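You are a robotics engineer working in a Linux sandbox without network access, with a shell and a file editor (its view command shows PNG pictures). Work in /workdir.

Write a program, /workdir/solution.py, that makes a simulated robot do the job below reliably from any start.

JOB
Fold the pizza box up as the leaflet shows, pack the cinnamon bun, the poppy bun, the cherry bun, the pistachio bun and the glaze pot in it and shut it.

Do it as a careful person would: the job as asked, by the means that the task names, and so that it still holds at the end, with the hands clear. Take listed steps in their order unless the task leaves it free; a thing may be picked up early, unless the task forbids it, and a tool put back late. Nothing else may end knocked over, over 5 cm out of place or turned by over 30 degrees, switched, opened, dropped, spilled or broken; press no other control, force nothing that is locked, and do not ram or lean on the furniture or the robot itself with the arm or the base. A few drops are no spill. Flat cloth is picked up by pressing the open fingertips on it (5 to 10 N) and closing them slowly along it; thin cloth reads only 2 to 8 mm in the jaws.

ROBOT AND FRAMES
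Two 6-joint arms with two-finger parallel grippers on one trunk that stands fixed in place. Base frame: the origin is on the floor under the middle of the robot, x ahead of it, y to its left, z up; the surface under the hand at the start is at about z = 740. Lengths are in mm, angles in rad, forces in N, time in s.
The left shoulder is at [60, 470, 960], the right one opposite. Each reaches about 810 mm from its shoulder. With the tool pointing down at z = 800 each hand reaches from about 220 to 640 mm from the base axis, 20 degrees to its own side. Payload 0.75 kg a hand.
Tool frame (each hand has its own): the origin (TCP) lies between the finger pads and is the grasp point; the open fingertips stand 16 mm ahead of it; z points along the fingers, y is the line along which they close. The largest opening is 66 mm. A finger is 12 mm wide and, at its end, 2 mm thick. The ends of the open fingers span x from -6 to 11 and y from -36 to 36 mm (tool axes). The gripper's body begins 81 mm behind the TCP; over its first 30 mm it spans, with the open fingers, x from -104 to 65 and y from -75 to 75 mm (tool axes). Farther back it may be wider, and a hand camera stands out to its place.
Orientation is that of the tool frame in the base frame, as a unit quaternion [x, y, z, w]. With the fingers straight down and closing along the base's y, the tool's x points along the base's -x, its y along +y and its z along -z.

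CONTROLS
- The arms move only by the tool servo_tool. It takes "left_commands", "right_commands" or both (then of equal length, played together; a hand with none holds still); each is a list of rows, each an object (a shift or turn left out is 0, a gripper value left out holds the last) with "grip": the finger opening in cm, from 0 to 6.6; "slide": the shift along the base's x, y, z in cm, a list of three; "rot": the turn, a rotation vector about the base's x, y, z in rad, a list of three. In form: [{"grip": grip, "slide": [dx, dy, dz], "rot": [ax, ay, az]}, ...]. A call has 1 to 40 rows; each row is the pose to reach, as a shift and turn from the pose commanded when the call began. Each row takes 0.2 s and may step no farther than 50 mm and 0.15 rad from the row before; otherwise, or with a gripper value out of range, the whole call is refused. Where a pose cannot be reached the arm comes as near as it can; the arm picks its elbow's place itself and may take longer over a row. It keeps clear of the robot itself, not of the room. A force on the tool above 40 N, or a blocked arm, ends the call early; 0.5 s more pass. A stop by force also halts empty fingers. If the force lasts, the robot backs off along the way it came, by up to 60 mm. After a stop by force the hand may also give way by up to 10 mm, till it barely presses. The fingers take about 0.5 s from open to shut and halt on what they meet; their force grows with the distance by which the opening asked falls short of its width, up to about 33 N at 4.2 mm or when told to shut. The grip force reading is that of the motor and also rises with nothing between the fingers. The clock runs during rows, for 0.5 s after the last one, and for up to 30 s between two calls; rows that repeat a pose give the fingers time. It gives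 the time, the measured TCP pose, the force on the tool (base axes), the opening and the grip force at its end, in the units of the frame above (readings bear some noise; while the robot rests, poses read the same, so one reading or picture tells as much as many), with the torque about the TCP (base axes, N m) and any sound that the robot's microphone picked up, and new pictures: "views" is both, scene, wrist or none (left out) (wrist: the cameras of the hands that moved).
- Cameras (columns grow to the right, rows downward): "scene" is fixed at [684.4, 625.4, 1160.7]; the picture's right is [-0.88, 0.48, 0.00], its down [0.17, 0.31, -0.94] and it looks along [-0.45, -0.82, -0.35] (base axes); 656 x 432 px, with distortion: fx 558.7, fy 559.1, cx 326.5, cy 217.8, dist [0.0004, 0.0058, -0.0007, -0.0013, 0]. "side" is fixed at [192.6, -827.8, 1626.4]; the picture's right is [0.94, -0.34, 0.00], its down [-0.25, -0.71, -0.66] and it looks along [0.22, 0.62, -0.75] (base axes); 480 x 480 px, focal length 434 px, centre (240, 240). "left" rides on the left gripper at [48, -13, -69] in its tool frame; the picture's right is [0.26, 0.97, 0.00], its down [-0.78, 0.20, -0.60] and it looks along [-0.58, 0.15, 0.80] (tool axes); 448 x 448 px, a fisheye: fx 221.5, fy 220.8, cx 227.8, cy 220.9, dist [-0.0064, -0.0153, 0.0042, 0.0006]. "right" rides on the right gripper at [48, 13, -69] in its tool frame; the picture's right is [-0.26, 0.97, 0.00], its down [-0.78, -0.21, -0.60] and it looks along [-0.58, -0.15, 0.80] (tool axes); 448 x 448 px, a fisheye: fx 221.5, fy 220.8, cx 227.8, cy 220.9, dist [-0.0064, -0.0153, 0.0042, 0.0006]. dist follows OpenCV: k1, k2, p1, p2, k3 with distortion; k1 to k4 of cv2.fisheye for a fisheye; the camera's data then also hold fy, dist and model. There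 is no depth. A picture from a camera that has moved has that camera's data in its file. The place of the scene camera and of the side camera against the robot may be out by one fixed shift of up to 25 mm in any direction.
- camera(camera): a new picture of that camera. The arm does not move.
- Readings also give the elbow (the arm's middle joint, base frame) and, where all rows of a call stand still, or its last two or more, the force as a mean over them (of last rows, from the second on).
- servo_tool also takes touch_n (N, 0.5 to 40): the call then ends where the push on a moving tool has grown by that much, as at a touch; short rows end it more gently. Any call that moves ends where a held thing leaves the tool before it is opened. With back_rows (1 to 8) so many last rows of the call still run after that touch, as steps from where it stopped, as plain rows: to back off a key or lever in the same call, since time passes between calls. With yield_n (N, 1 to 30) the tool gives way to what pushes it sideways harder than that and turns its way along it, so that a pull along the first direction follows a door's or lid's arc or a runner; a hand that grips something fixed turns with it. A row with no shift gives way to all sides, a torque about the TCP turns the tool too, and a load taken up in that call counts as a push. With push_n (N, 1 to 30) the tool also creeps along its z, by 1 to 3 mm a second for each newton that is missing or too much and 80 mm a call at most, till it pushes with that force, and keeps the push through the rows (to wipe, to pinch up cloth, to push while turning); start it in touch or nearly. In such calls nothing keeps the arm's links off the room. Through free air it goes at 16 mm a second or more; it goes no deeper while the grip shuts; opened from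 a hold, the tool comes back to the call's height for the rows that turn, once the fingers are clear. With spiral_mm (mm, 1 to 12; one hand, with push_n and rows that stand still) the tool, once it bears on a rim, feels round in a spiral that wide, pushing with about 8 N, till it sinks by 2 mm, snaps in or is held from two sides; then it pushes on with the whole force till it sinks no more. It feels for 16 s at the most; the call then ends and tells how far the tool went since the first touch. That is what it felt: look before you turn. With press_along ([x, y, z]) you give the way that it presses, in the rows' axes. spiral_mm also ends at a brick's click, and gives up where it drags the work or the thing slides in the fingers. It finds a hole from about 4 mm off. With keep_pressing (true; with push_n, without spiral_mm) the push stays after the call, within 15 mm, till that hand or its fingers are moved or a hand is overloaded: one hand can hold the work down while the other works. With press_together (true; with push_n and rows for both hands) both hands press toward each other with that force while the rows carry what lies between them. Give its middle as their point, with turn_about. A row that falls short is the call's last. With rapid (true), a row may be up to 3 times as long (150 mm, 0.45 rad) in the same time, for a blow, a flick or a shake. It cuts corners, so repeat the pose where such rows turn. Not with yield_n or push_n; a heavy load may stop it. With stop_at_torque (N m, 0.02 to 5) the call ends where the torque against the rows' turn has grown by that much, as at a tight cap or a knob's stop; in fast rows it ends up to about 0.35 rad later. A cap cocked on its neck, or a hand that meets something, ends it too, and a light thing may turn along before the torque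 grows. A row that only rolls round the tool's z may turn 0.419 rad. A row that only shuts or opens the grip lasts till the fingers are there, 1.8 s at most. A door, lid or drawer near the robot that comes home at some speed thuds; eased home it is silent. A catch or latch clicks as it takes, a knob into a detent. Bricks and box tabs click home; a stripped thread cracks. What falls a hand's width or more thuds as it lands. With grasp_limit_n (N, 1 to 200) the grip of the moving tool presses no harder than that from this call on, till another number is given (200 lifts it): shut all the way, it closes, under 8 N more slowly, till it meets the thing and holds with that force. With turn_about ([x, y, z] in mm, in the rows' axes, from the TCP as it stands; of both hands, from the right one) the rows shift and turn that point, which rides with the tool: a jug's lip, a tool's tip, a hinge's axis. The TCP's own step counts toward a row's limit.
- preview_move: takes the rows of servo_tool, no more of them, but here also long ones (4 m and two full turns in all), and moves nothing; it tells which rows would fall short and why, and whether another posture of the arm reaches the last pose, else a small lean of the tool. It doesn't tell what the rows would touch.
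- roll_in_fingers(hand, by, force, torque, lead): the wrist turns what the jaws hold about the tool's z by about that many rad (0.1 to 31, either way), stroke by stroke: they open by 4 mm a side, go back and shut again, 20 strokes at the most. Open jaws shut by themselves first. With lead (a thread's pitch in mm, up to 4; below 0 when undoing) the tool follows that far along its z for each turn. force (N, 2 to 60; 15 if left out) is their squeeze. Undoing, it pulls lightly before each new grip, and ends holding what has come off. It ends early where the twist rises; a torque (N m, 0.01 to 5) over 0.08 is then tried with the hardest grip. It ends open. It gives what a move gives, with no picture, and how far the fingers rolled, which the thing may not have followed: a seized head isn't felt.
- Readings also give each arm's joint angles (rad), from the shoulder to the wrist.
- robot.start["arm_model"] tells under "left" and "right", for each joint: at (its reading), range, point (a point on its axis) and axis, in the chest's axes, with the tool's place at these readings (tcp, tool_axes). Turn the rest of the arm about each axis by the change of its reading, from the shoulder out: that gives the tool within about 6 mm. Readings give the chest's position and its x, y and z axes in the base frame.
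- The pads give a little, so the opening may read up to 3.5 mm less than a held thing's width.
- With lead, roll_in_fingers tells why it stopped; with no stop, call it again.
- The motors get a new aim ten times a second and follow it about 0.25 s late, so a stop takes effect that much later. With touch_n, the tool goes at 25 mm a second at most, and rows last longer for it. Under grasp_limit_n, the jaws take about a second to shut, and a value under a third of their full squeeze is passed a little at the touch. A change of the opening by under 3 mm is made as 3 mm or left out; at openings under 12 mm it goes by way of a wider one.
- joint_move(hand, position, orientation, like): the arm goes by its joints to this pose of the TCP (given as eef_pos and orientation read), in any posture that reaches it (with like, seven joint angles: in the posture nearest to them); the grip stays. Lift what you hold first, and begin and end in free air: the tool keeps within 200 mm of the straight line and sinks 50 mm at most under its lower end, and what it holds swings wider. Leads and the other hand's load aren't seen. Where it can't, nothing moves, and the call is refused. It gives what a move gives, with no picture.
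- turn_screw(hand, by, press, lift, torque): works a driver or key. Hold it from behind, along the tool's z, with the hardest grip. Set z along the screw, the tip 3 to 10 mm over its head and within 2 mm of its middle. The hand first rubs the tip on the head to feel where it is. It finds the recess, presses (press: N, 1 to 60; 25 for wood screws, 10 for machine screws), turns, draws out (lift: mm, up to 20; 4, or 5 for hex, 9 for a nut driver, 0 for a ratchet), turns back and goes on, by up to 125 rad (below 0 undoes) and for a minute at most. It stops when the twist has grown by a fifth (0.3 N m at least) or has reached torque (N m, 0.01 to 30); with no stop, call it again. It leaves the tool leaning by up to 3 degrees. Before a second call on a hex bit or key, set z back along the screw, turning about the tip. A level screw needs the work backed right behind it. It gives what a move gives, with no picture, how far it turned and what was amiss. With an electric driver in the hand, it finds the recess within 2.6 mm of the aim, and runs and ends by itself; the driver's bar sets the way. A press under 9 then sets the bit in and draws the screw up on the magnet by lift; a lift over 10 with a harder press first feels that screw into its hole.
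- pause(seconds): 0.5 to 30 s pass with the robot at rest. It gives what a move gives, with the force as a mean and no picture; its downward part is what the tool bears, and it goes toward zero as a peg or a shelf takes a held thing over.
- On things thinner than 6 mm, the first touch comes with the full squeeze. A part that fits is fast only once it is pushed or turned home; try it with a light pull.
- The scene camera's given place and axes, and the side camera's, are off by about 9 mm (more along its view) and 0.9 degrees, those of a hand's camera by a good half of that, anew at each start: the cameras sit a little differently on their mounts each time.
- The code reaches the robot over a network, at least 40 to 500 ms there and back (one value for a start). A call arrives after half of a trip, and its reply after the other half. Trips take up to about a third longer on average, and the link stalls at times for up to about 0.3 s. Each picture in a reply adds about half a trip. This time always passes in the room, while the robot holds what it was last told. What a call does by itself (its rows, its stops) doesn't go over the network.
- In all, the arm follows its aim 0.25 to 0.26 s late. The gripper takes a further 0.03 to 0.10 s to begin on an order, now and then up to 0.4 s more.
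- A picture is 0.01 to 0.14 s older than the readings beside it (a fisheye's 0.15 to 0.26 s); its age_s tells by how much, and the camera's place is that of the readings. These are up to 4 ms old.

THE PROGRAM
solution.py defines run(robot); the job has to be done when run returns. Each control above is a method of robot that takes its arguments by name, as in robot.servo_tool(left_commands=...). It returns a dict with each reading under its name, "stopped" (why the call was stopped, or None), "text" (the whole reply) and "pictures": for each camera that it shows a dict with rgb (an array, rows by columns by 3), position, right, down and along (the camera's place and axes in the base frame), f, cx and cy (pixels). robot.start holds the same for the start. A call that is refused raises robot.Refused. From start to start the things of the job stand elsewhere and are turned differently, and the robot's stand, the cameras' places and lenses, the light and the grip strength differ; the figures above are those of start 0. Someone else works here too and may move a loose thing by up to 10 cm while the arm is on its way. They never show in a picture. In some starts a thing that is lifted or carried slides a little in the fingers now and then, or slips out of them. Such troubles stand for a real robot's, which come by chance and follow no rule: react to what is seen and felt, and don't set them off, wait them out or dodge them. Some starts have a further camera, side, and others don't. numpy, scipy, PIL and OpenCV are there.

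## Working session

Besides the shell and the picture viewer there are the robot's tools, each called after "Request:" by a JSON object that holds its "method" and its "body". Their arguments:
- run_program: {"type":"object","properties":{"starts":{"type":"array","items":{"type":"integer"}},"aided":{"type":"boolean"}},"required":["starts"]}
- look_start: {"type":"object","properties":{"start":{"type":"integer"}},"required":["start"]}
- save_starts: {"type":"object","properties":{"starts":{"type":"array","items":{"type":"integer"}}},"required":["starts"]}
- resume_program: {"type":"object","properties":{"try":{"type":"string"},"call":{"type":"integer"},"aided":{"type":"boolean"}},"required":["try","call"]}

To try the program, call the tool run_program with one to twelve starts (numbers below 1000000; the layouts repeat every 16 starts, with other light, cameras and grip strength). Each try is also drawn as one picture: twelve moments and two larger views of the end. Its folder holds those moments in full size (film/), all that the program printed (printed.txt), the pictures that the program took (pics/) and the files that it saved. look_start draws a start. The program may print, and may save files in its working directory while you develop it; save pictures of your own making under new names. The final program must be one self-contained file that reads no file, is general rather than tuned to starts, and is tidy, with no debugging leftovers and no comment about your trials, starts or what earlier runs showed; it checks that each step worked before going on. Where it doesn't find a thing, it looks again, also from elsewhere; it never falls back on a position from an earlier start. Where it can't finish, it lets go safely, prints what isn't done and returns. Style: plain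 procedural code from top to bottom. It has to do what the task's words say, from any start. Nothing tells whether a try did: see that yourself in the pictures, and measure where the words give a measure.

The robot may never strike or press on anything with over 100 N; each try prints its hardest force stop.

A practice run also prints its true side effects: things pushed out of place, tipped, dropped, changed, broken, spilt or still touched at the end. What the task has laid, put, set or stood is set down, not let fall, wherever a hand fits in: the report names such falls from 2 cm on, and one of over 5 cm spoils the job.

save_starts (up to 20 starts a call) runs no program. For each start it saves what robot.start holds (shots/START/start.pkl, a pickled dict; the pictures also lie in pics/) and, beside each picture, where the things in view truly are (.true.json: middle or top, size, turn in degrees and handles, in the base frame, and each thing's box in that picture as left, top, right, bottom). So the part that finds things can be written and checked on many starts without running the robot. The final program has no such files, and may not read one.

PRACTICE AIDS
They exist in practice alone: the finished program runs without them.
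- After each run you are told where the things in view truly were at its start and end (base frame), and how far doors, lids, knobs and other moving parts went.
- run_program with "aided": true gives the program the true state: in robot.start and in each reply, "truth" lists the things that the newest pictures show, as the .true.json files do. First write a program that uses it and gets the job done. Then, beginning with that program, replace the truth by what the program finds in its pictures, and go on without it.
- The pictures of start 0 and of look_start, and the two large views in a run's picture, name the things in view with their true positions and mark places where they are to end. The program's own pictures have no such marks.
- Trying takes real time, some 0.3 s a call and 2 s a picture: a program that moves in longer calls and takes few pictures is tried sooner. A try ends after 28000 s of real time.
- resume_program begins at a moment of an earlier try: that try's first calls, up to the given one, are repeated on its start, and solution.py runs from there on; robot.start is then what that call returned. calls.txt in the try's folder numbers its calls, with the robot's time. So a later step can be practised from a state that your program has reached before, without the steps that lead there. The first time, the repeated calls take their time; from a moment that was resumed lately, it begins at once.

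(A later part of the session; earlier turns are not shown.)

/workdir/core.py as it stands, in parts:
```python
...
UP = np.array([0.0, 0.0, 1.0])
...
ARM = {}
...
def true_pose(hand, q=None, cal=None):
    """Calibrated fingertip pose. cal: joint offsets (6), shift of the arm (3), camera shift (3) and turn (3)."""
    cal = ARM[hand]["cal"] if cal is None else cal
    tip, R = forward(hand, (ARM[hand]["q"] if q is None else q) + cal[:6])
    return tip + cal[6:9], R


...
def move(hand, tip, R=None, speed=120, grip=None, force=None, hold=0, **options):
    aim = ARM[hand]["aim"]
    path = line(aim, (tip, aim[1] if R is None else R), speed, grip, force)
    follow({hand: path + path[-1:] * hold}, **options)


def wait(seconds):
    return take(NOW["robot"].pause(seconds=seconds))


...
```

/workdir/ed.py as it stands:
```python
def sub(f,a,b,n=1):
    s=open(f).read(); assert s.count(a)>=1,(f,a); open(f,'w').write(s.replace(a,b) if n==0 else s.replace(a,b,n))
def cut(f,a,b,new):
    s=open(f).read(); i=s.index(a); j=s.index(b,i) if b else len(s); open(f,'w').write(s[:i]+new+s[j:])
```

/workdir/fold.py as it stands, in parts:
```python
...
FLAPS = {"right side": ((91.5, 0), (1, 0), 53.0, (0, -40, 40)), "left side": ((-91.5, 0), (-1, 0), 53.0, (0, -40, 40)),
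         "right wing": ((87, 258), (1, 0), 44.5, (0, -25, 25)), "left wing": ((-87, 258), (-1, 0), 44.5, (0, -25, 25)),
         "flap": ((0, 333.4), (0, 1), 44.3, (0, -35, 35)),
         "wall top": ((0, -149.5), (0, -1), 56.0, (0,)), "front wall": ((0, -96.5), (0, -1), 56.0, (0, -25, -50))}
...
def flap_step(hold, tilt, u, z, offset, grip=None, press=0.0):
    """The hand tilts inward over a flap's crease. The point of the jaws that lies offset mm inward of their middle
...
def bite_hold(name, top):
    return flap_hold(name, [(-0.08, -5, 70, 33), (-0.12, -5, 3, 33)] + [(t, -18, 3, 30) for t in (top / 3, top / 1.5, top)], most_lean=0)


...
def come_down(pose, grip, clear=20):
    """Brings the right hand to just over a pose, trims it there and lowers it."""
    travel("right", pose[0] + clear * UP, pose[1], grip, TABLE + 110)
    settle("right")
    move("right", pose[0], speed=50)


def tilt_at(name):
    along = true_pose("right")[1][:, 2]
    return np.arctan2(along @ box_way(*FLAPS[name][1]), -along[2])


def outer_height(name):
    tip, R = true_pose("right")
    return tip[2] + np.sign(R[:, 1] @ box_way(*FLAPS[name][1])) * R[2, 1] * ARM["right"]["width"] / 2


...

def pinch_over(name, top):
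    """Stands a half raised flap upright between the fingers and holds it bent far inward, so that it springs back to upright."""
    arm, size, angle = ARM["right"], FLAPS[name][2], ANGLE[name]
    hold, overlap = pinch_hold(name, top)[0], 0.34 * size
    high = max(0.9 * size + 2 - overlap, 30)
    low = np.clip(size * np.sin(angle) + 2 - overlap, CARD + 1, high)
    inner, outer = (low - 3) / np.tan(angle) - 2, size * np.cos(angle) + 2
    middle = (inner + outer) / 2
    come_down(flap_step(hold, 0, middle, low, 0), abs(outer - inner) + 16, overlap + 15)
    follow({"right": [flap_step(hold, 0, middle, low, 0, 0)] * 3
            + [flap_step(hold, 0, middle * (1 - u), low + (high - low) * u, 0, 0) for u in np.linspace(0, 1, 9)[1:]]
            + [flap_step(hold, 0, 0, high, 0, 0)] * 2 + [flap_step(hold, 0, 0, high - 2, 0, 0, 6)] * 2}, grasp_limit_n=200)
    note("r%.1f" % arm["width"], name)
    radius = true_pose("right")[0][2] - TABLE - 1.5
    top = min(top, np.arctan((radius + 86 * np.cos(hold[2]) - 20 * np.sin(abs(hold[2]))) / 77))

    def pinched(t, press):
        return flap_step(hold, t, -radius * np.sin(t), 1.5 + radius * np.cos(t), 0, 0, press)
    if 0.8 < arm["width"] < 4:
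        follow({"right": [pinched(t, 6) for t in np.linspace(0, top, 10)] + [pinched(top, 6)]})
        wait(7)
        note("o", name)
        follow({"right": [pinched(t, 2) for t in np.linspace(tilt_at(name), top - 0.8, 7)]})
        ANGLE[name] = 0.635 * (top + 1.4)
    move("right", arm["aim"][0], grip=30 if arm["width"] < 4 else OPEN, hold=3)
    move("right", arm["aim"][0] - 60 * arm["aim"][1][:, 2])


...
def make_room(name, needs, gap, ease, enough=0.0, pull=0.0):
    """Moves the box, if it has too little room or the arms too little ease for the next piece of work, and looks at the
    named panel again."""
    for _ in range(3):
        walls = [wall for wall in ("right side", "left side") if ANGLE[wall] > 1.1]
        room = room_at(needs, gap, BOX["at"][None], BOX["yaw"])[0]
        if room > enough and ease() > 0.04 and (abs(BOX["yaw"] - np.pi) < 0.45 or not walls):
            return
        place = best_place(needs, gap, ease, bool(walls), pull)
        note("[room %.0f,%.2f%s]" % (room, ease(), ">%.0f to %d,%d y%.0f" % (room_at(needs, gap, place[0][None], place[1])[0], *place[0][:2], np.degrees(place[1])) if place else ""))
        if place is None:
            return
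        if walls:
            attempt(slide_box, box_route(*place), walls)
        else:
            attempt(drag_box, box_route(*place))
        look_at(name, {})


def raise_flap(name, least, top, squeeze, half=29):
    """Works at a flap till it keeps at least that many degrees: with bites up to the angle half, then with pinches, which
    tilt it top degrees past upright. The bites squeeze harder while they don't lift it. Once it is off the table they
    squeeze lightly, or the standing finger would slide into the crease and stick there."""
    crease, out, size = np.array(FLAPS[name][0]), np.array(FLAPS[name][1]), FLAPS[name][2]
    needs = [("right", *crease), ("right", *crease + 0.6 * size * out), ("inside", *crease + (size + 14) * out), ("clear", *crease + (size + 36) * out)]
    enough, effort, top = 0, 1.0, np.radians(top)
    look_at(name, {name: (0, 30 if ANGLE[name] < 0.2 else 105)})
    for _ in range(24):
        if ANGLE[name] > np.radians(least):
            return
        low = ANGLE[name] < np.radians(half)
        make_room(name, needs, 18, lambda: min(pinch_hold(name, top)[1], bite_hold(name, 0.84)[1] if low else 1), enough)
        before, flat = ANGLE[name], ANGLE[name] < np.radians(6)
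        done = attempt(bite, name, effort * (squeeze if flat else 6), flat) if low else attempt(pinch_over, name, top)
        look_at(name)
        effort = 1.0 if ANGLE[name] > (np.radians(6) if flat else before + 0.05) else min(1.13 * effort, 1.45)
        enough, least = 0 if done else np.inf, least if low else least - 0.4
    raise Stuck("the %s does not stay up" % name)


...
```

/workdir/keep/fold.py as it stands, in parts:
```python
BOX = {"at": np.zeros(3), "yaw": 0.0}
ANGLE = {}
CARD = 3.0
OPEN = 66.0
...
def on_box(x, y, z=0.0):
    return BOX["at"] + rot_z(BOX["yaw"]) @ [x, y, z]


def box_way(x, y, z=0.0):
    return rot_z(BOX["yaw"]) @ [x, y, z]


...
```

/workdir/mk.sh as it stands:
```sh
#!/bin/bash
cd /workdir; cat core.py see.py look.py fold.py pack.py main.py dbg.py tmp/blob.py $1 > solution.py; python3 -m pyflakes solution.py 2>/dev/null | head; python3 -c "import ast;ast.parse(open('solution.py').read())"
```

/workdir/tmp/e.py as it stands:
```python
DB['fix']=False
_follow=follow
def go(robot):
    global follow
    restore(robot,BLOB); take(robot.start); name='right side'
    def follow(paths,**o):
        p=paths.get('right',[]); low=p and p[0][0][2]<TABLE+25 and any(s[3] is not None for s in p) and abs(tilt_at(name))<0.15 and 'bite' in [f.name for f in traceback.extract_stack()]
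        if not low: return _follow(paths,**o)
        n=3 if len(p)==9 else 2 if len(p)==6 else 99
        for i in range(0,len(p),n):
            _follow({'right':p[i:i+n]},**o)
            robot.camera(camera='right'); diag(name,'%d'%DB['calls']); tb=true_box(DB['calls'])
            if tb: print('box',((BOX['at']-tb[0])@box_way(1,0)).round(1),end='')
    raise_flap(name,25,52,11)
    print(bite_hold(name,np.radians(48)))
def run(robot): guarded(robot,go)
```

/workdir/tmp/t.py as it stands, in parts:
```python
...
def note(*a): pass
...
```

Request:
{"method": "resume_program", "body": {"try": "085_start148", "call": 56, "aided": true}}

```text
start 148: the program ran to its end; ended at 273 s after 77 calls; force stops 0; side effects: none; picture: runs/086_start148/film.png
truly, at the start (base frame, mm): pizza box middle [489.0, -118.0, 741.0], turned -175.0 degrees; cinnamon bun middle [387.0, 153.0, 762.0]; pizza box inside top [489.0, -120.0, 743.0], turned -175.0 degrees; poppy bun middle [383.0, 243.0, 762.0]; cherry bun middle [477.0, 157.0, 762.0]; pistachio bun middle [472.0, 246.0, 762.0]; glaze pot middle [567.0, 161.0, 764.0], turned -87.0 degrees; dark serving board middle [475.0, 202.0, 745.0], turned -87.0 degrees; pizza box right side middle [371.0, -127.0, 741.0], turned to 0.0 degrees (shut 90.0, open 0.0); pizza box right front ear middle [362.0, -5.0, 741.0], turned to -0.0 degrees (shut 90.0, open 0.0); pizza box inner wall middle [475.0, 64.0, 741.0], turned to 0.0 degrees (shut 90.0, open 0.0); pizza box wall top middle [477.0, 35.0, 741.0], turned to -0.0 degrees (shut 90.0, open 0.0); pizza box right back ear middle [381.0, -250.0, 741.0], turned to 0.0 degrees (shut 90.0, open 0.0); pizza box front wall middle [479.0, 5.0, 741.0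], turned to -0.0 degrees (shut 90.0, open 0.0); pizza box back wall middle [499.0, -241.0, 741.0], turned to -0.0 degrees (shut 90.0, open 0.0); pizza box left front ear middle [597.0, 13.0, 741.0], turned to -0.0 degrees (shut 90.0, open 0.0)
truly, at the end (base frame, mm): pizza box middle [478.0, -201.0, 741.0], turned -174.0 degrees; cinnamon bun middle [387.0, 153.0, 762.0]; pizza box inside top [478.0, -203.0, 743.0], turned -174.0 degrees; poppy bun middle [383.0, 243.0, 762.0]; cherry bun middle [477.0, 157.0, 762.0]; pistachio bun middle [472.0, 246.0, 762.0]; glaze pot middle [567.0, 161.0, 764.0], turned -87.0 degrees; pizza box right back ear middle [379.0, -334.0, 759.0], turned to 0.2 degrees (shut 90.0, open 0.0); pizza box right side middle [367.0, -212.0, 759.0], turned to 40.2 degrees (shut 90.0, open 0.0); pizza box back wall middle [490.0, -324.0, 742.0], turned to 0.0 degrees (shut 90.0, open 0.0); pizza box right lid wing middle [395.0, -456.0, 742.0], turned to 0.0 degrees (shut 90.0, open 0.0); pizza box right front ear middle [355.0, -90.0, 759.0], turned to -0.0 degrees (shut 90.0, open 0.0); pizza box lid middle [502.0, -441.0, 742.0], turned to -0.0 degrees (shut 90.0, open 0.0); pizza box front wall middle [466.0, -79.0, 742.0], turned to 0.4 degrees (shut 90.0, open 0.0); pizza box left back ear middle [608.0, -312.0, 742.0], turned to 0.2 degrees (shut 90.0, open 0.0); pizza box left side middle [596.0, -190.0, 742.0], turned to 0.4 degrees (shut 90.0, open 0.0)
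truly, parts that move: pizza box right side turns from 90 (shut) to 0 (open) degrees: 0 at the start, 0 to 73.3 on the way, 40.2 at the end; pizza box right front ear turns from 90 (shut) to 0 (open) degrees: -0 at the start, -0 to -0 on the way, -0 at the end; pizza box inner wall turns from 90 (shut) to 0 (open) degrees: 0 at the start, 0 to 0 on the way, 0 at the end; pizza box wall top turns from 90 (shut) to 0 (open) degrees: -0 at the start, -0 to -0 on the way, 0 at the end; pizza box right back ear turns from 90 (shut) to 0 (open) degrees: 0 at the start, 0 to 0.2 on the way, 0.2 at the end; pizza box front wall turns from 90 (shut) to 0 (open) degrees: -0 at the start, -0 to 0.4 on the way, 0.4 at the end; pizza box back wall turns from 90 (shut) to 0 (open) degrees: -0 at the start, -0 to 0.1 on the way, 0 at the end; pizza box left front ear turns from 90 (shut) to 0 (open) degrees: -0 at the start, -0 to 0.3 on the way, 0.3 at the end
```

```bash
cd /workdir && cat runs/086_start148/notes.txt
```

```text
|rs 0(0) f103/1 e0.2,-0.0,0.0 [room -7,-0.10>40 to 438,-210 y185] 
| f99/1 e0.4,-0.3,0.0 
23 tl-75 in -3.6,5.9 out 62.3,0.9 w66.0 g2 F12,10 a0.3 box -0.4
25 tl-64 in -7.8,5.4 out 58.0,1.1 w66.0 g1 F19,16 a0.3 box -0.4
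27 tl-57 in -8.2,4.5 out 57.7,0.7 w66.0 g2 F17,23 a0.3 box -0.4
29 tl-28 in -11.2,3.5 out 53.2,1.7 w64.4 g0 F15,21 a0.3 box 2.6g1.0 
31 tl-39 in -14.2,3.3 out 51.3,0.7 w65.6 g0 F-2,22 a0.3 box 5.4
33 tl-40 in -10.8,3.2 out 49.6,0.8 w60.5 g9 F8,21 a0.2 box 2.7
35 tl-40 in -10.9,3.2 out 49.7,0.8 w60.7 g10 F8,21 a0.2 box 2.7c-5 
37 tl90 in -12.0,3.0 out 48.0,8.4 w60.2 g9 F12,20 a8.8 box 4.3
39 tl336 in -14.4,3.6 out 41.5,23.1 w59.2 g10 F11,18 a25.3 box 5.9
41 tl584 in -11.8,4.6 out 29.6,31.9 w49.6 g10 F14,17 a35.2 box 13.0t-9=35 
|rs 20(18) f109/1 e-0.5,-0.1,0.1 
56 tl-79 in -7.5,6.2 out 58.3,1.1 w66.0 g0 F11,10 a18.0 box 0.5
58 tl-61 in -9.5,4.7 out 56.4,0.7 w66.0 g1 F21,15 a18.0 box 0.5
60 tl-57 in -10.1,4.9 out 55.8,1.1 w66.0 g1 F17,23 a18.0 box 0.5
62 tl23 in -12.8,2.5 out 51.9,3.9 w64.8 g0 F16,21 a18.0 box 3.7
64 tl23 in -13.4,3.2 out 45.1,4.6 w58.5 g7 F6,22 a18.3 box 3.9
66 tl23 in -13.4,3.2 out 45.1,4.6 w58.5 g6 F6,21 a18.3 box 3.9c-8 
68 tl839 in -19.4,4.4 out 14.8,42.5 w51.2 g4 F19,20 a73.3 box 9.9t2=73 
|rs 41(40) f103/1 e-0.0,-0.6,0.1 (('right side', -1, 0, 0), np.float64(0.1038154543888315))
```

```bash
cd /workdir && python3 - <<'E'
from ed import *
cut('fold.py','def outer_height(name):','def pinch_over','''def outer_finger(name):
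    """How far the right hand's outer fingertip is outside a flap's crease, and how high."""
    (tip, R), out = true_pose("right"), box_way(*FLAPS[name][1])
    point = tip + np.sign(R[:, 1] @ out) * R[:, 1] * ARM["right"]["width"] / 2
    return (point - on_box(*FLAPS[name][0])) @ out, point[2]


def bite(name, squeeze, flat):
    """The outer finger slides up to the flap's edge, the inner one stands on the card inside the crease, and the hand
    squeezes and tilts, which lifts the edge; then it lets the flap spring back. The jaws never close so far that the
    inner finger gets to the crease, where it would stick."""
    arm, size, angle = ARM["right"], FLAPS[name][2], max(ANGLE[name], 0)
    top = np.radians(33 if flat else 48)
    hold = bite_hold(name, top)[0]
    reach = size * np.cos(angle) + 2 * np.sin(angle)
    width, hover = min(OPEN, reach + 18), 0 if flat else min(12 * angle, 3)
    inset, level, weight = width - reach, -0.04 + min(angle / 4, 0.05) * (not flat), max(22, 1.65 * squeeze)
    tilts = np.r_[-0.02, 0.02, np.linspace(0, top, int(top / 0.08) + 1)[1:]]

    def sliding(u, press):
        return flap_step(hold, -0.085, reach + u, hover, -width / 2, width, press * flat)

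    def standing(tilt, w, grip, press=weight):
        return flap_step(hold, tilt, -inset - 5, CARD, w / 2, grip, press)

    def spans(inside):
        rise = np.minimum(np.sin(angle) + (3 + inside * np.sin(tilts)) / size, 0.8)
        return size * np.sqrt(1 - rise ** 2) + inside * np.cos(tilts)
    come_down(sliding(8, 3), width, 15 + size * np.sin(angle))
    follow({"right": [sliding(u, 3) for u in (8, 8, 5, 2, -1, -4, -5)]})
    for u in (-9, -13, -17):
        note("u%.0f" % (outer_finger(name)[0] - reach))
        if outer_finger(name)[0] > reach - 1.5:
            follow({"right": [sliding(u, 1)] * 2})
    if flat:
        follow({"right": [sliding(-5, 18)] * 2})
        ground = outer_finger(name)[1]
        for _ in range(4):
            follow({"right": [standing(level, width, width, 20)] * 2})
            gap = outer_finger(name)[1] - ground
            note("g%.1f" % gap)
            if gap > 0.15:
                level -= (gap - 0.2) / width
                break
            level += 0.015
    follow({"right": [standing(level, width, width)] * 2 + [standing(level, width - 1, reach + 2)] * 4}, grasp_limit_n=squeeze)
    note("c%.0f" % (arm["width"] - width))
    widths = spans(np.clip(arm["width"] + 1.5 - reach, 1, inset))
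    widths += np.linspace(arm["width"] - widths[0], -3 * top, len(tilts))
    follow({"right": [standing(t, w, least, weight - 8 * t) for t, w, least in zip(tilts, widths, spans(4) - 2)]})
    wait(4)
    note("t%.0f/%.0f" % (arm["width"] - widths[-1], spans(4)[-1] - 2 - widths[-1]), name)
    tilt = tilt_at(name)
    opening = [standing(tilt, w, w, 6) for w in np.linspace(arm["width"], OPEN, 5)] + [standing(tilt, OPEN, OPEN, 6)]
    rising = [flap_step(hold, tilt, -inset - 5, CARD + z, OPEN / 2) for z in (0, 6, 12, 17)]
    righting = [flap_step(hold, tilt * (1 - u), (inset + 12) * min(2 * u, 1) - inset - 5, CARD + 17 + 12 * u, OPEN / 2) for u in np.arange(1, 8) / 7]
    follow({"right": opening + rising + righting})
    move("right", arm["aim"][0] + 50 * UP)


''')
sub('fold.py',''' The bites squeeze harder while they don't lift it. Once it is off the table they
    squeeze lightly, or the standing finger would slide into the crease and stick there."""''',''' The bites squeeze lightly once it is off the table, and harder while they don't lift it."""''')
sub('fold.py','''        if place is None:
            return
''','''        if place is None or (np.linalg.norm(place[0] - BOX["at"]) + 150 * abs(place[1] - BOX["yaw"]) < 14 and ease() > -0.02):
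            return
''')
sub('fold.py','''    for u in (-9, -13, -17):
        note("u%.0f" % (outer_finger(name)[0] - reach))
        if outer_finger(name)[0] > reach - 1.5:
''','''    for u in (-9, -13, -17):
        if outer_finger(name)[0] > reach - 1.5:
            note("u%.0f" % (outer_finger(name)[0] - reach))
''')
E
./mk.sh tmp/e.py
```

```text
(no output)
```

Request:
{"method": "resume_program", "body": {"try": "085_start148", "call": 56, "aided": true}}

```text
start 148: the program ran to its end; ended at 265 s after 81 calls; force stops 0; side effects: none; picture: runs/087_start148/film.png
truly, at the start (base frame, mm): pizza box middle [489.0, -118.0, 741.0], turned -175.0 degrees; cinnamon bun middle [387.0, 153.0, 762.0]; pizza box inside top [489.0, -120.0, 743.0], turned -175.0 degrees; poppy bun middle [383.0, 243.0, 762.0]; cherry bun middle [477.0, 157.0, 762.0]; pistachio bun middle [472.0, 246.0, 762.0]; glaze pot middle [567.0, 161.0, 764.0], turned -87.0 degrees; dark serving board middle [475.0, 202.0, 745.0], turned -87.0 degrees; pizza box right side middle [371.0, -127.0, 741.0], turned to 0.0 degrees (shut 90.0, open 0.0); pizza box right front ear middle [362.0, -5.0, 741.0], turned to -0.0 degrees (shut 90.0, open 0.0); pizza box inner wall middle [475.0, 64.0, 741.0], turned to 0.0 degrees (shut 90.0, open 0.0); pizza box wall top middle [477.0, 35.0, 741.0], turned to -0.0 degrees (shut 90.0, open 0.0); pizza box right back ear middle [381.0, -250.0, 741.0], turned to 0.0 degrees (shut 90.0, open 0.0); pizza box front wall middle [479.0, 5.0, 741.0], turned to -0.0 degrees (shut 90.0, open 0.0); pizza box back wall middle [499.0, -241.0, 741.0], turned to -0.0 degrees (shut 90.0, open 0.0); pizza box left front ear middle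 [597.0, 13.0, 741.0], turned to -0.0 degrees (shut 90.0, open 0.0)
truly, at the end (base frame, mm): pizza box middle [465.0, -205.0, 741.0], turned -175.0 degrees; cinnamon bun middle [387.0, 153.0, 762.0]; pizza box inside top [465.0, -206.0, 743.0], turned -175.0 degrees; poppy bun middle [383.0, 243.0, 762.0]; cherry bun middle [477.0, 157.0, 762.0]; pistachio bun middle [472.0, 246.0, 762.0]; glaze pot middle [567.0, 161.0, 764.0], turned -87.0 degrees; pizza box right back ear middle [364.0, -336.0, 759.0], turned to 0.2 degrees (shut 90.0, open 0.0); pizza box right lid wing middle [378.0, -458.0, 742.0], turned to 0.1 degrees (shut 90.0, open 0.0); pizza box right side middle [354.0, -214.0, 759.0], turned to 41.7 degrees (shut 90.0, open 0.0); pizza box back wall middle [475.0, -327.0, 742.0], turned to 0.0 degrees (shut 90.0, open 0.0); pizza box lid middle [486.0, -445.0, 742.0], turned to -0.0 degrees (shut 90.0, open 0.0); pizza box right front ear middle [343.0, -92.0, 759.0], turned to 0.0 degrees (shut 90.0, open 0.0); pizza box left back ear middle [593.0, -317.0, 742.0], turned to 0.3 degrees (shut 90.0, open 0.0); pizza box lid flap middle [495.0, -558.0, 742.0], turned to 0.0 degrees (shut 90.0, open 0.0); pizza box left lid wing middle [593.0, -439.0, 742.0], turned to 0.0 degrees (shut 90.0, open 0.0)
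truly, parts that move: pizza box right side turns from 90 (shut) to 0 (open) degrees: 0 at the start, 0 to 75.7 on the way, 41.7 at the end; pizza box right front ear turns from 90 (shut) to 0 (open) degrees: -0 at the start, -0 to -0 on the way, 0 at the end; pizza box inner wall turns from 90 (shut) to 0 (open) degrees: 0 at the start, 0 to 0 on the way, -0 at the end; pizza box wall top turns from 90 (shut) to 0 (open) degrees: -0 at the start, -0 to -0 on the way, -0 at the end; pizza box right back ear turns from 90 (shut) to 0 (open) degrees: 0 at the start, 0 to 0.2 on the way, 0.2 at the end; pizza box front wall turns from 90 (shut) to 0 (open) degrees: -0 at the start, -0 to 0.3 on the way, 0.2 at the end; pizza box back wall turns from 90 (shut) to 0 (open) degrees: -0 at the start, -0 to 0.1 on the way, 0 at the end; pizza box left front ear turns from 90 (shut) to 0 (open) degrees: -0 at the start, -0 to 0.2 on the way, 0.2 at the end
```

```bash
cd /workdir && cat runs/087_start148/notes.txt
```

```text
|rs 1(0) f104/1 e0.2,0.0,0.1 [room -7,-0.10>40 to 438,-210 y185] 
| f101/1 e0.4,-0.1,-0.0 
26 tl-56 in -5.7,4.5 out 60.2,0.8 w66.0 g2 F24,20 a0.3 box -0.4u7 
28 tl-63 in -12.3,5.1 out 53.6,0.9 w66.0 g2 F18,15 a0.3 box -0.4u1 
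30 tl-70 in -19.7,5.1 out 46.2,0.5 w66.0 g2 F17,12 a0.0 box 6.5
32 tl-89 in -18.2,6.3 out 46.6,0.5 w65.1 g0 F-8,14 a0.0 box 6.5
34 tl-45 in -18.0,3.5 out 46.7,0.6 w64.8 g0 F2,14 a0.0 box 6.5g0.1 
36 tl-30 in -18.4,3.0 out 47.6,1.0 w66.0 g1 F3,14 a0.0 box 6.5g0.5 
38 tl-31 in -18.8,3.4 out 46.9,1.4 w65.8 g1 F1,15 a0.0 box 6.5
40 tl-30 in -18.3,3.0 out 46.0,1.0 w64.3 g9 F2,15 a0.1 box 6.5
42 tl-30 in -18.2,3.0 out 45.9,1.0 w64.1 g10 F3,16 a0.1 box 6.5c-2 
44 tl83 in -17.8,3.5 out 45.8,8.8 w63.8 g10 F7,15 a8.0 box 6.5
46 tl323 in -17.9,3.3 out 41.5,23.2 w62.6 g10 F10,17 a24.8 box 6.5
48 tl571 in -16.4,4.1 out 32.9,35.9 w58.7 g8 F10,19 a41.0 box 6.5t-8/-7=16 
|rs 17(16) f111/1 e-0.2,-0.4,0.1 
64 tl-82 in -19.4,8.6 out 46.4,3.2 w66.0 g0 F8,3 a15.6 box 2.4
66 tl9 in -17.1,3.4 out 48.5,4.0 w65.6 g0 F10,18 a15.6 box 2.4
68 tl10 in -17.1,3.2 out 47.2,3.9 w64.3 g5 F8,21 a15.6 box 2.4
70 tl10 in -17.1,3.2 out 47.2,3.9 w64.3 g5 F7,20 a15.6 box 2.4c-2 
72 tl835 in -19.7,4.6 out 16.3,44.4 w53.7 g6 F16,22 a75.6 box 5.1t2/-2=76 
|rs 43(42) f108/1 e-0.6,-0.2,0.1 (('right side', 1, 0, 0), 0.12)
```

```bash
cd /workdir && ls && wc -l core.py see.py look.py fold.py pack.py main.py dbg.py && cat mk.sh && cat tmp/r.py && cat main.py
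```

```text
cal1.py
cal1_lib.py
cal2.py
cam.py
core.py
dbg.py
ed.py
fit0.py
fold.py
keep
kin.py
lib0.py
look.py
main.py
mk.sh
mock.py
mont.py
nt.sh
off.py
pack.py
pics
plot.py
pm.py
pr.sh
res.py
rnd.py
runs
see.py
shots
solution.py
start0
tmp
  330 core.py
  221 see.py
  206 look.py
  476 fold.py
  368 pack.py
   41 main.py
   98 dbg.py
 1740 total
#!/bin/bash
cd /workdir; cat core.py see.py look.py fold.py pack.py main.py dbg.py tmp/blob.py $1 > solution.py; python3 -m pyflakes solution.py 2>/dev/null | head; python3 -c "import ast;ast.parse(open('solution.py').read())"
DB['fix']=False
_run=run
def run(robot): guarded(robot,_run)


def raise_sides():
    for name in ("right side", "left side"):
        raise_flap(name, 80, 52, 11)


def turn_ears_in():
    for name in ("right front ear", "left front ear", "left back ear", "right back ear"):
        turn_ear_in(name)


def roll_front():
    raise_flap("wall top", 52, 15, 6, 37)
    checkpoint("roll")
    lock_front()


def raise_lid_flaps():
    raise_flap("flap", 78, 52, 11)
    for name in ("right wing", "left wing"):
        raise_flap(name, 84.4, 56, 11)
    raise_flap("flap", 76, 52, 11)
    make_room("front wall", [("clear", x, -118) for x in (-90, 0, 90)], 5, lid_ease, 1000, 0.3)


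def run(robot):
    steps = [("finding the blank", find_box), ("raising the sides", raise_sides), ("turning the ears in", turn_ears_in),
             ("rolling the front wall over", roll_front), ("folding the lid's wings and flap", raise_lid_flaps),
             ("packing the buns and the pot", pack), ("shutting the box", close_box)]
    begin(robot)
    draw_blank()
    try:
        while steps:
            steps[0][1]()
            steps.pop(0)
            checkpoint(steps[0][1].__name__ if steps else "end")
    except Stuck as reason:
        print("Stopped, as %s. Not done: %s." % (reason, ", ".join(words for words, _ in steps)))
    for hand in ARM:
        park(hand)
```

```bash
cd /workdir && cat core.py
```

```text
import re
from contextlib import suppress
from itertools import product
import numpy as np
import cv2
from scipy.ndimage import map_coordinates, gaussian_filter1d
from scipy.optimize import least_squares
from scipy.spatial.transform import Rotation

TABLE = 740.0
UP = np.array([0.0, 0.0, 1.0])
TIP = 16.0
JOINT_LO = np.array([-3.054, -1.815, 0.035, -3.054, -1.832, -3.054])
JOINT_HI = np.array([3.054, 1.221, 3.106, 3.054, 2.199, 3.054])
JOINT_STIFFNESS = np.array([150.0, 260.0, 430.0, 62.0, 100.0, 14.0])
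GEAR_LOSS = np.array([0.0, 0.35, 0.35, 0.0, 0.0, 0.0])
SHOULDER = {"left": (60.0, 470.0), "right": (60.0, -470.0)}
ARM = {}
NOW = {}


class Stuck(Exception):
    """The job can't be carried on."""


class Hindered(Exception):
    """A move was stopped, or is beyond the arm."""


def unit(v):
    v = np.asarray(v, float)
    return v / np.linalg.norm(v)


def rot_x(a):
    return np.array([[1, 0, 0], [0, np.cos(a), -np.sin(a)], [0, np.sin(a), np.cos(a)]])


def rot_y(a):
    return np.array([[np.cos(a), 0, np.sin(a)], [0, 1, 0], [-np.sin(a), 0, np.cos(a)]])


def rot_z(a):
    return np.array([[np.cos(a), -np.sin(a), 0], [np.sin(a), np.cos(a), 0], [0, 0, 1]])


def turn(rotvec):
    return Rotation.from_rotvec(rotvec).as_matrix()


def turn_between(R0, R1):
    return Rotation.from_matrix(R1 @ R0.T).as_rotvec()


def tool_axes(along, closing):
    z = unit(along)
    y = unit(np.asarray(closing, float) - z * (z @ closing))
    return np.column_stack([np.cross(y, z), y, z])


def forward(hand, q, jacobian=False):
    """Fingertip pose of an ideal arm at the joint angles q."""
    s = -1 if hand == "left" else 1
    shoulder = np.array([60.0, -470.0 * s, 960.0])
    R1 = rot_z(s * q[0])
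    R2 = R1 @ rot_y(q[1])
    elbow = shoulder + R2 @ [59.7, 0, 300]
    R3 = R2 @ rot_y(q[2])
    wrist = elbow + 300 * R3[:, 2]
    R4 = R3 @ rot_z(s * q[3])
    R = R4 @ rot_y(q[4]) @ rot_z(s * q[5])
    tip = wrist + (199.7 + TIP) * R[:, 2]
    if not jacobian:
        return tip, R
    axes = np.array([s * UP, R1[:, 1], R1[:, 1], s * R3[:, 2], R4[:, 1], s * R[:, 2]])
    return np.cross(axes, tip - np.array([shoulder, shoulder, elbow, wrist, wrist, wrist])).T


def inverse(hand, tip, R):
    """Joint angles of an ideal arm for a fingertip pose, or None beyond its reach."""
    s = -1 if hand == "left" else 1
    w = tip - (199.7 + TIP) * R[:, 2] - [60.0, -470.0 * s, 960.0]
    upper, fore, kink = np.hypot(59.7, 300), 300.0, np.arctan2(59.7, 300)
    c = (w @ w - upper ** 2 - fore ** 2) / (2 * upper * fore)
    if abs(c) > 1:
        return None
    bend, heading = np.arccos(c), np.arctan2(w[1], w[0])
    q2 = np.arctan2(np.hypot(w[0], w[1]), w[2]) - np.arctan2(fore * np.sin(bend), upper + fore * c) - kink
    M = (rot_z(heading) @ rot_y(q2 + bend + kink)).T @ R
    return np.array([s * heading, q2, bend + kink, s * np.arctan2(M[1, 2], M[0, 2]),
                     np.arccos(np.clip(M[2, 2], -1, 1)), s * np.arctan2(M[2, 1], -M[2, 0])])


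def true_pose(hand, q=None, cal=None):
    """Calibrated fingertip pose. cal: joint offsets (6), shift of the arm (3), camera shift (3) and turn (3)."""
    cal = ARM[hand]["cal"] if cal is None else cal
    tip, R = forward(hand, (ARM[hand]["q"] if q is None else q) + cal[:6])
    return tip + cal[6:9], R


def joints_for(hand, tip, R):
    cal = ARM[hand]["cal"]
    q = inverse(hand, np.asarray(tip, float) - cal[6:9], R)
    return None if q is None else q - cal[:6]


def joint_lag(hand, q, side):
    """Reading minus command that friction leaves; side is +1 for a joint that was rising, -1 for a falling one."""
    radius, lever = 306 * np.sin(q[1] + 0.196) + 300 * np.sin(q[1] + q[2]), -forward(hand, q, True)[2]
    rising = np.array([-2.7, 0.0254 * radius - 7.1, -2.7, 0.04 * lever[3] - 2.7, -3.5, -4.3])
    falling = np.array([2.7, 0.087 * radius + 3.9, 0.029 * lever[2] + 4.9, 0.05 * lever[3] + 1, 4.0, 2.2])
    return (rising * (1 + side) + falling * (1 - side)) / 2000


def take(reply):
    NOW["reply"] = reply
    NOW["clicks"] += sum(line.count("click") for line in reply["text"].split("\n") if line.startswith("heard"))
    for hand, arm in ARM.items():
        arm["q"] = np.array(reply[hand + "_joint angles"], float)[[0, 1, 3, 4, 5, 6]]
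        arm["width"] = reply[hand + "_grip_width"]
    return reply


def in_rows(poses):
    """Puts poses in between wherever a step from one to the next is too long for a row."""
    rows = {hand: [] for hand in poses}
    for i in range(len(next(iter(poses.values())))):
        ends = {hand: (poses[hand][i - 1] if i else ARM[hand]["sent"], poses[hand][i]) for hand in poses}
        parts = 1 + int(max(max(np.linalg.norm(b[0] - a[0]) / 48, np.linalg.norm(turn_between(a[1], b[1])) / 0.145) for a, b in ends.values()))
        for hand, (a, b) in ends.items():
            rows[hand] += [(a[0] + (b[0] - a[0]) * u, turn(turn_between(a[1], b[1]) * u) @ a[1], b[2]) for u in np.arange(1, parts + 1) / parts]
    return rows


def send(commands, carrying=False, **options):
    """Plays equally long lists of (joint command, opening) for one or both hands.
    Card that yields in the jaws reads as a lost hold, which counts only while something is carried."""
    rows = {hand: [forward(hand, q) + (grip,) for q, grip in steps] for hand, steps in commands.items()}
    rows = {hand: [(tip - TIP * R[:, 2], R, grip) for tip, R, grip in poses] for hand, poses in rows.items()}
    while all(rows.values()):
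        rows, call, done = in_rows(rows), dict(options), 40
        for hand, poses in rows.items():
            p0, R0 = ARM[hand]["sent"]
            call[hand + "_commands"] = [{"slide": ((p - p0) / 10).tolist(), "rot": turn_between(R0, R).tolist(), "grip": grip / 10}
                                        for p, R, grip in poses[:40]]
            ARM[hand]["sent"] = poses[:40][-1][:2]
        reply = take(NOW["robot"].servo_tool(**call))
        short = [hand for hand in ARM if reply["stopped"] or hand + " hand out of reach" in reply["text"]]
        for hand in short:
            ARM[hand]["sent"] = np.array(reply[hand + "_eef_pos"], float), Rotation.from_quat(reply[hand + "_orientation"]).as_matrix()
            ARM[hand]["unsure"] = True
        yielded = re.search(r"stopped in row (\d+).*held thing left", reply["text"])
        if yielded and not carrying:
            note("~")
            done = min(int(yielded.group(1)), len(next(iter(rows.values()))) - 1)
        elif short:
            note("SHORT %s" % [l[:130] for l in reply["text"].split("\n") if "out of reach" in l or "stopped" in l])
            for hand in short:
                ARM[hand]["aim"], ARM[hand]["trim"] = true_pose(hand), np.zeros(6)
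            raise Hindered
        rows = {hand: poses[done:] for hand, poses in rows.items()}


def step(tip, R, grip=None, force=None):
    return np.asarray(tip, float), R, grip, force


def follow(paths, **options):
    """Moves the hands along lists of steps, one a row, making up for joint friction and adding the forces asked.
    The fingers answer sooner than the arm, so they get their orders a row later."""
    count = max(len(path) + (path[-1][2] not in (None, path[-2][2] if len(path) > 1 else ARM[hand]["grip"])) for hand, path in paths.items())
    commands = {}
    for hand, path in paths.items():
        arm = ARM[hand]
        before = joints_for(hand, *arm["aim"])
        before = arm["q"] if before is None else before
        commands[hand] = []
        for tip, R, grip, force in path + path[-1:] * (count - len(path)):
            q = joints_for(hand, tip, R)
            if q is None:
                note("NOREACH")
                raise Hindered
            arm["side"] = np.clip(arm["side"] + (q - before) / 0.0015, -1, 1)
            arm["trim"] = arm["trim"] * np.exp(-np.abs(q - before) / 0.03)
            command = q - joint_lag(hand, q, arm["side"]) + arm["trim"]
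            if force is not None:
                command = command + forward(hand, q, True).T @ force / 1000 / JOINT_STIFFNESS * (1 - GEAR_LOSS * arm["side"])
            commands[hand].append((command, arm["grip"]))
            arm["grip"] = arm["grip"] if grip is None else float(np.clip(grip, 0, 66))
            before = q
        arm["aim"] = path[-1][:2]
    send(commands, **options)


def line(start, end, speed=120, grip=None, force=None):
    """Steps from one pose to another at about that many mm a second."""
    (p0, R0), (p1, R1) = start[:2], end[:2]
    p1, spin = np.asarray(p1, float), turn_between(R0, R1)
    count = int(np.ceil(max(np.linalg.norm(p1 - p0) / (0.2 * speed), np.linalg.norm(spin) / min(0.125, speed / 600), 0.5)))
    return [step(p0 + (p1 - p0) * u, turn(spin * u) @ R0, grip, force) for u in np.arange(1, count + 1) / count]


def move(hand, tip, R=None, speed=120, grip=None, force=None, hold=0, **options):
    aim = ARM[hand]["aim"]
    path = line(aim, (tip, aim[1] if R is None else R), speed, grip, force)
    follow({hand: path + path[-1:] * hold}, **options)


def wait(seconds):
    return take(NOW["robot"].pause(seconds=seconds))


def settle(hand, tolerance=1.2, tries=3):
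    """In free air, trims the joint commands till the fingertips are at their aim."""
    arm = ARM[hand]
    for _ in range(tries):
        if np.linalg.norm(true_pose(hand)[0] - arm["aim"][0]) < tolerance:
            return
        miss = joints_for(hand, *arm["aim"]) - arm["q"]
        off = np.abs(miss) > 0.0012
        onward = off & (miss * arm["side"] > 0)
        arm["trim"] = np.where(onward, arm["trim"] + np.clip(miss, -0.02, 0.02), np.where(off, 0, arm["trim"]))
        arm["side"] = np.where(off, np.sign(miss), arm["side"])
        follow({hand: [step(*arm["aim"])] * 2})


def jump(hand, tip, R):
    """Goes by the joints to a pose in free air; the commanded pose is known exactly afterwards."""
    arm = ARM[hand]
    q = joints_for(hand, tip, R)
    arm["side"], arm["trim"] = np.sign(q - arm["q"]), np.zeros(6)
    command = q - joint_lag(hand, q, arm["side"])
    p, Rc = forward(hand, command)
    p = p - TIP * Rc[:, 2]
    try:
        take(NOW["robot"].joint_move(hand=hand, position=p.tolist(), orientation=Rotation.from_matrix(Rc).as_quat().tolist(),
                                     like=np.insert(command, 2, 0).tolist()))
    except NOW["robot"].Refused:
        note("REFUSED")
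        return
    arm["sent"], arm["aim"], arm["unsure"] = (p, Rc), (np.asarray(tip, float), R), False


def begin(robot):
    NOW.update(robot=robot, clicks=0)
    for hand in ("left", "right"):
        ARM[hand] = {"cal": np.zeros(15), "side": np.zeros(6), "trim": np.zeros(6), "grip": 66.0, "unsure": True}
    take(robot.start)
    for hand, arm in ARM.items():
        arm["aim"] = true_pose(hand)
        arm["sent"] = (arm["aim"][0] - TIP * arm["aim"][1][:, 2], arm["aim"][1])
        picture, R = robot.start["pictures"][hand], Rotation.from_quat(robot.start[hand + "_orientation"]).as_matrix()
        axes = Rotation.from_matrix(np.column_stack([picture[key] for key in ("right", "down", "along")])).as_matrix()
        arm["mount"] = R.T @ axes, R.T @ np.subtract(picture["position"], robot.start[hand + "_eef_pos"]) - TIP * UP


# Balls that cover a hand, in tool axes from its fingertips, with their radii.
HAND_BALLS = np.array([(0, 34, -26, 25), (0, -34, -26, 25), (0, 30, -92, 51), (0, -30, -92, 51), (-82, 0, -135, 37), (56, 0, -96, 13), (0, 0, -171, 44)], float)


def hand_points(width):
    """Points all over the outside of a hand, in tool axes from its fingertips."""
    fingers = [(x, s * (width / 2 + y), -d) for d in range(0, 81, 5) for s in (1, -1)
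               for x in np.linspace(-1.5 - 0.49 * d, 8.5 + 0.2 * d, 3) for y in (0, 2 + 0.364 * d)]
    rail = [(x, y, -89) for x in (-20, 20) for y in range(-77, 78, 7)]
    camera = [(x, y, -84) for x in range(40, 65, 6) for y in (-30, 0, 30)]
    back = [(x, y, -110) for x in range(-106, -40, 6) for y in (-25, 25)]
    return np.array(fingers + rail + camera + back, float)


def body_gap(tip, R):
    """How far a hand keeps from the robot's bench and from the feet of its arms."""
    x, y, z = (tip + HAND_BALLS[:, :3] @ R.T).T
    beside, above = np.array([x - 180, np.hypot(x - 60, np.abs(y) - 470) - 112]), np.array([z - 842, z - 905])
    return (np.where(np.minimum(beside, above) > 0, np.hypot(beside, above), np.maximum(beside, above)) - HAND_BALLS[:, 3]).min()


def leeway(hand, path):
    """How well a path can be followed: the least distance from a joint's end in rad, below zero if it can't."""
    least, before = 1.0, None
    for tip, R in (s[:2] for s in path):
        q = joints_for(hand, tip, R)
        if q is None or (before is not None and np.abs(q - before).max() > 2.0):
            return -1.0
        least = min(least, (q - JOINT_LO).min() - 0.06, (JOINT_HI - q).min() - 0.06, q[4] - 0.25, (q[2] - 0.35) / 2, body_gap(tip, R) / 100)
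        before = q
    return least


def travel(hand, tip, R, grip=None, height=TABLE + 130, carrying=False):
    """Up, across at a safe height and down to a pose in free air. On the way across all joints turn evenly."""
    (here, R_here), there = ARM[hand]["aim"][:2], np.asarray(tip, float)
    up, over = np.r_[here[:2], max(height, here[2])], np.r_[there[:2], max(height, there[2])]
    first, last = (next((q for q in (joints_for(hand, high + (low - high) * u, axes) for u in (0, 0.3, 0.6, 1)) if q is not None), None)
                   for high, low, axes in ((up, here, R_here), (over, there, R)))
    if first is None or last is None:
        raise Hindered
    (up, _), (over, _) = true_pose(hand, first), true_pose(hand, last)
    pace = 0.5 if carrying else 1
    count = int(max(np.linalg.norm(over - up) / 40, np.abs(last - first).max() / 0.13) / pace) + 1
    across = []
    for u in np.arange(1, count + 1) / count:
        point, axes = true_pose(hand, first + (last - first) * u)
        raised = np.r_[point[:2], max(point[2], up[2] + (over[2] - up[2]) * u)]
        across.append(step(point if joints_for(hand, raised, axes) is None else raised, axes, grip))
    rise = line((here, R_here), (up, R_here), 150 * pace)
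    if ARM[hand]["unsure"]:
        follow({hand: rise}, carrying=carrying)
        jump(hand, up, R_here)
        rise = []
    follow({hand: rise + across + line((over, R), (there, R), 150 * pace, grip)}, carrying=carrying)


def draw_back(hand):
    """A hand that is down at its work opens a little and backs out, along its fingers or else by the shoulder."""
    arm = ARM[hand]
    tip, R = arm["aim"] = true_pose(hand)
    for end in ((tip - 50 * R[:, 2], R), true_pose(hand, arm["q"] - [0, 0.12, 0, 0, 0, 0])) if tip[2] < TABLE + 200 else ():
        with suppress(Hindered):
            return follow({hand: [step(*arm["aim"], arm["width"] + 12)] * 4 + line(arm["aim"], end, 50)})


def attempt(work, *details):
    """Does a piece of work and tells whether it ran to its end; if not, the hands draw back."""
    with suppress(Hindered):
        work(*details)
        return True
    for hand in ("right", "left"):
        draw_back(hand)
    return False
```

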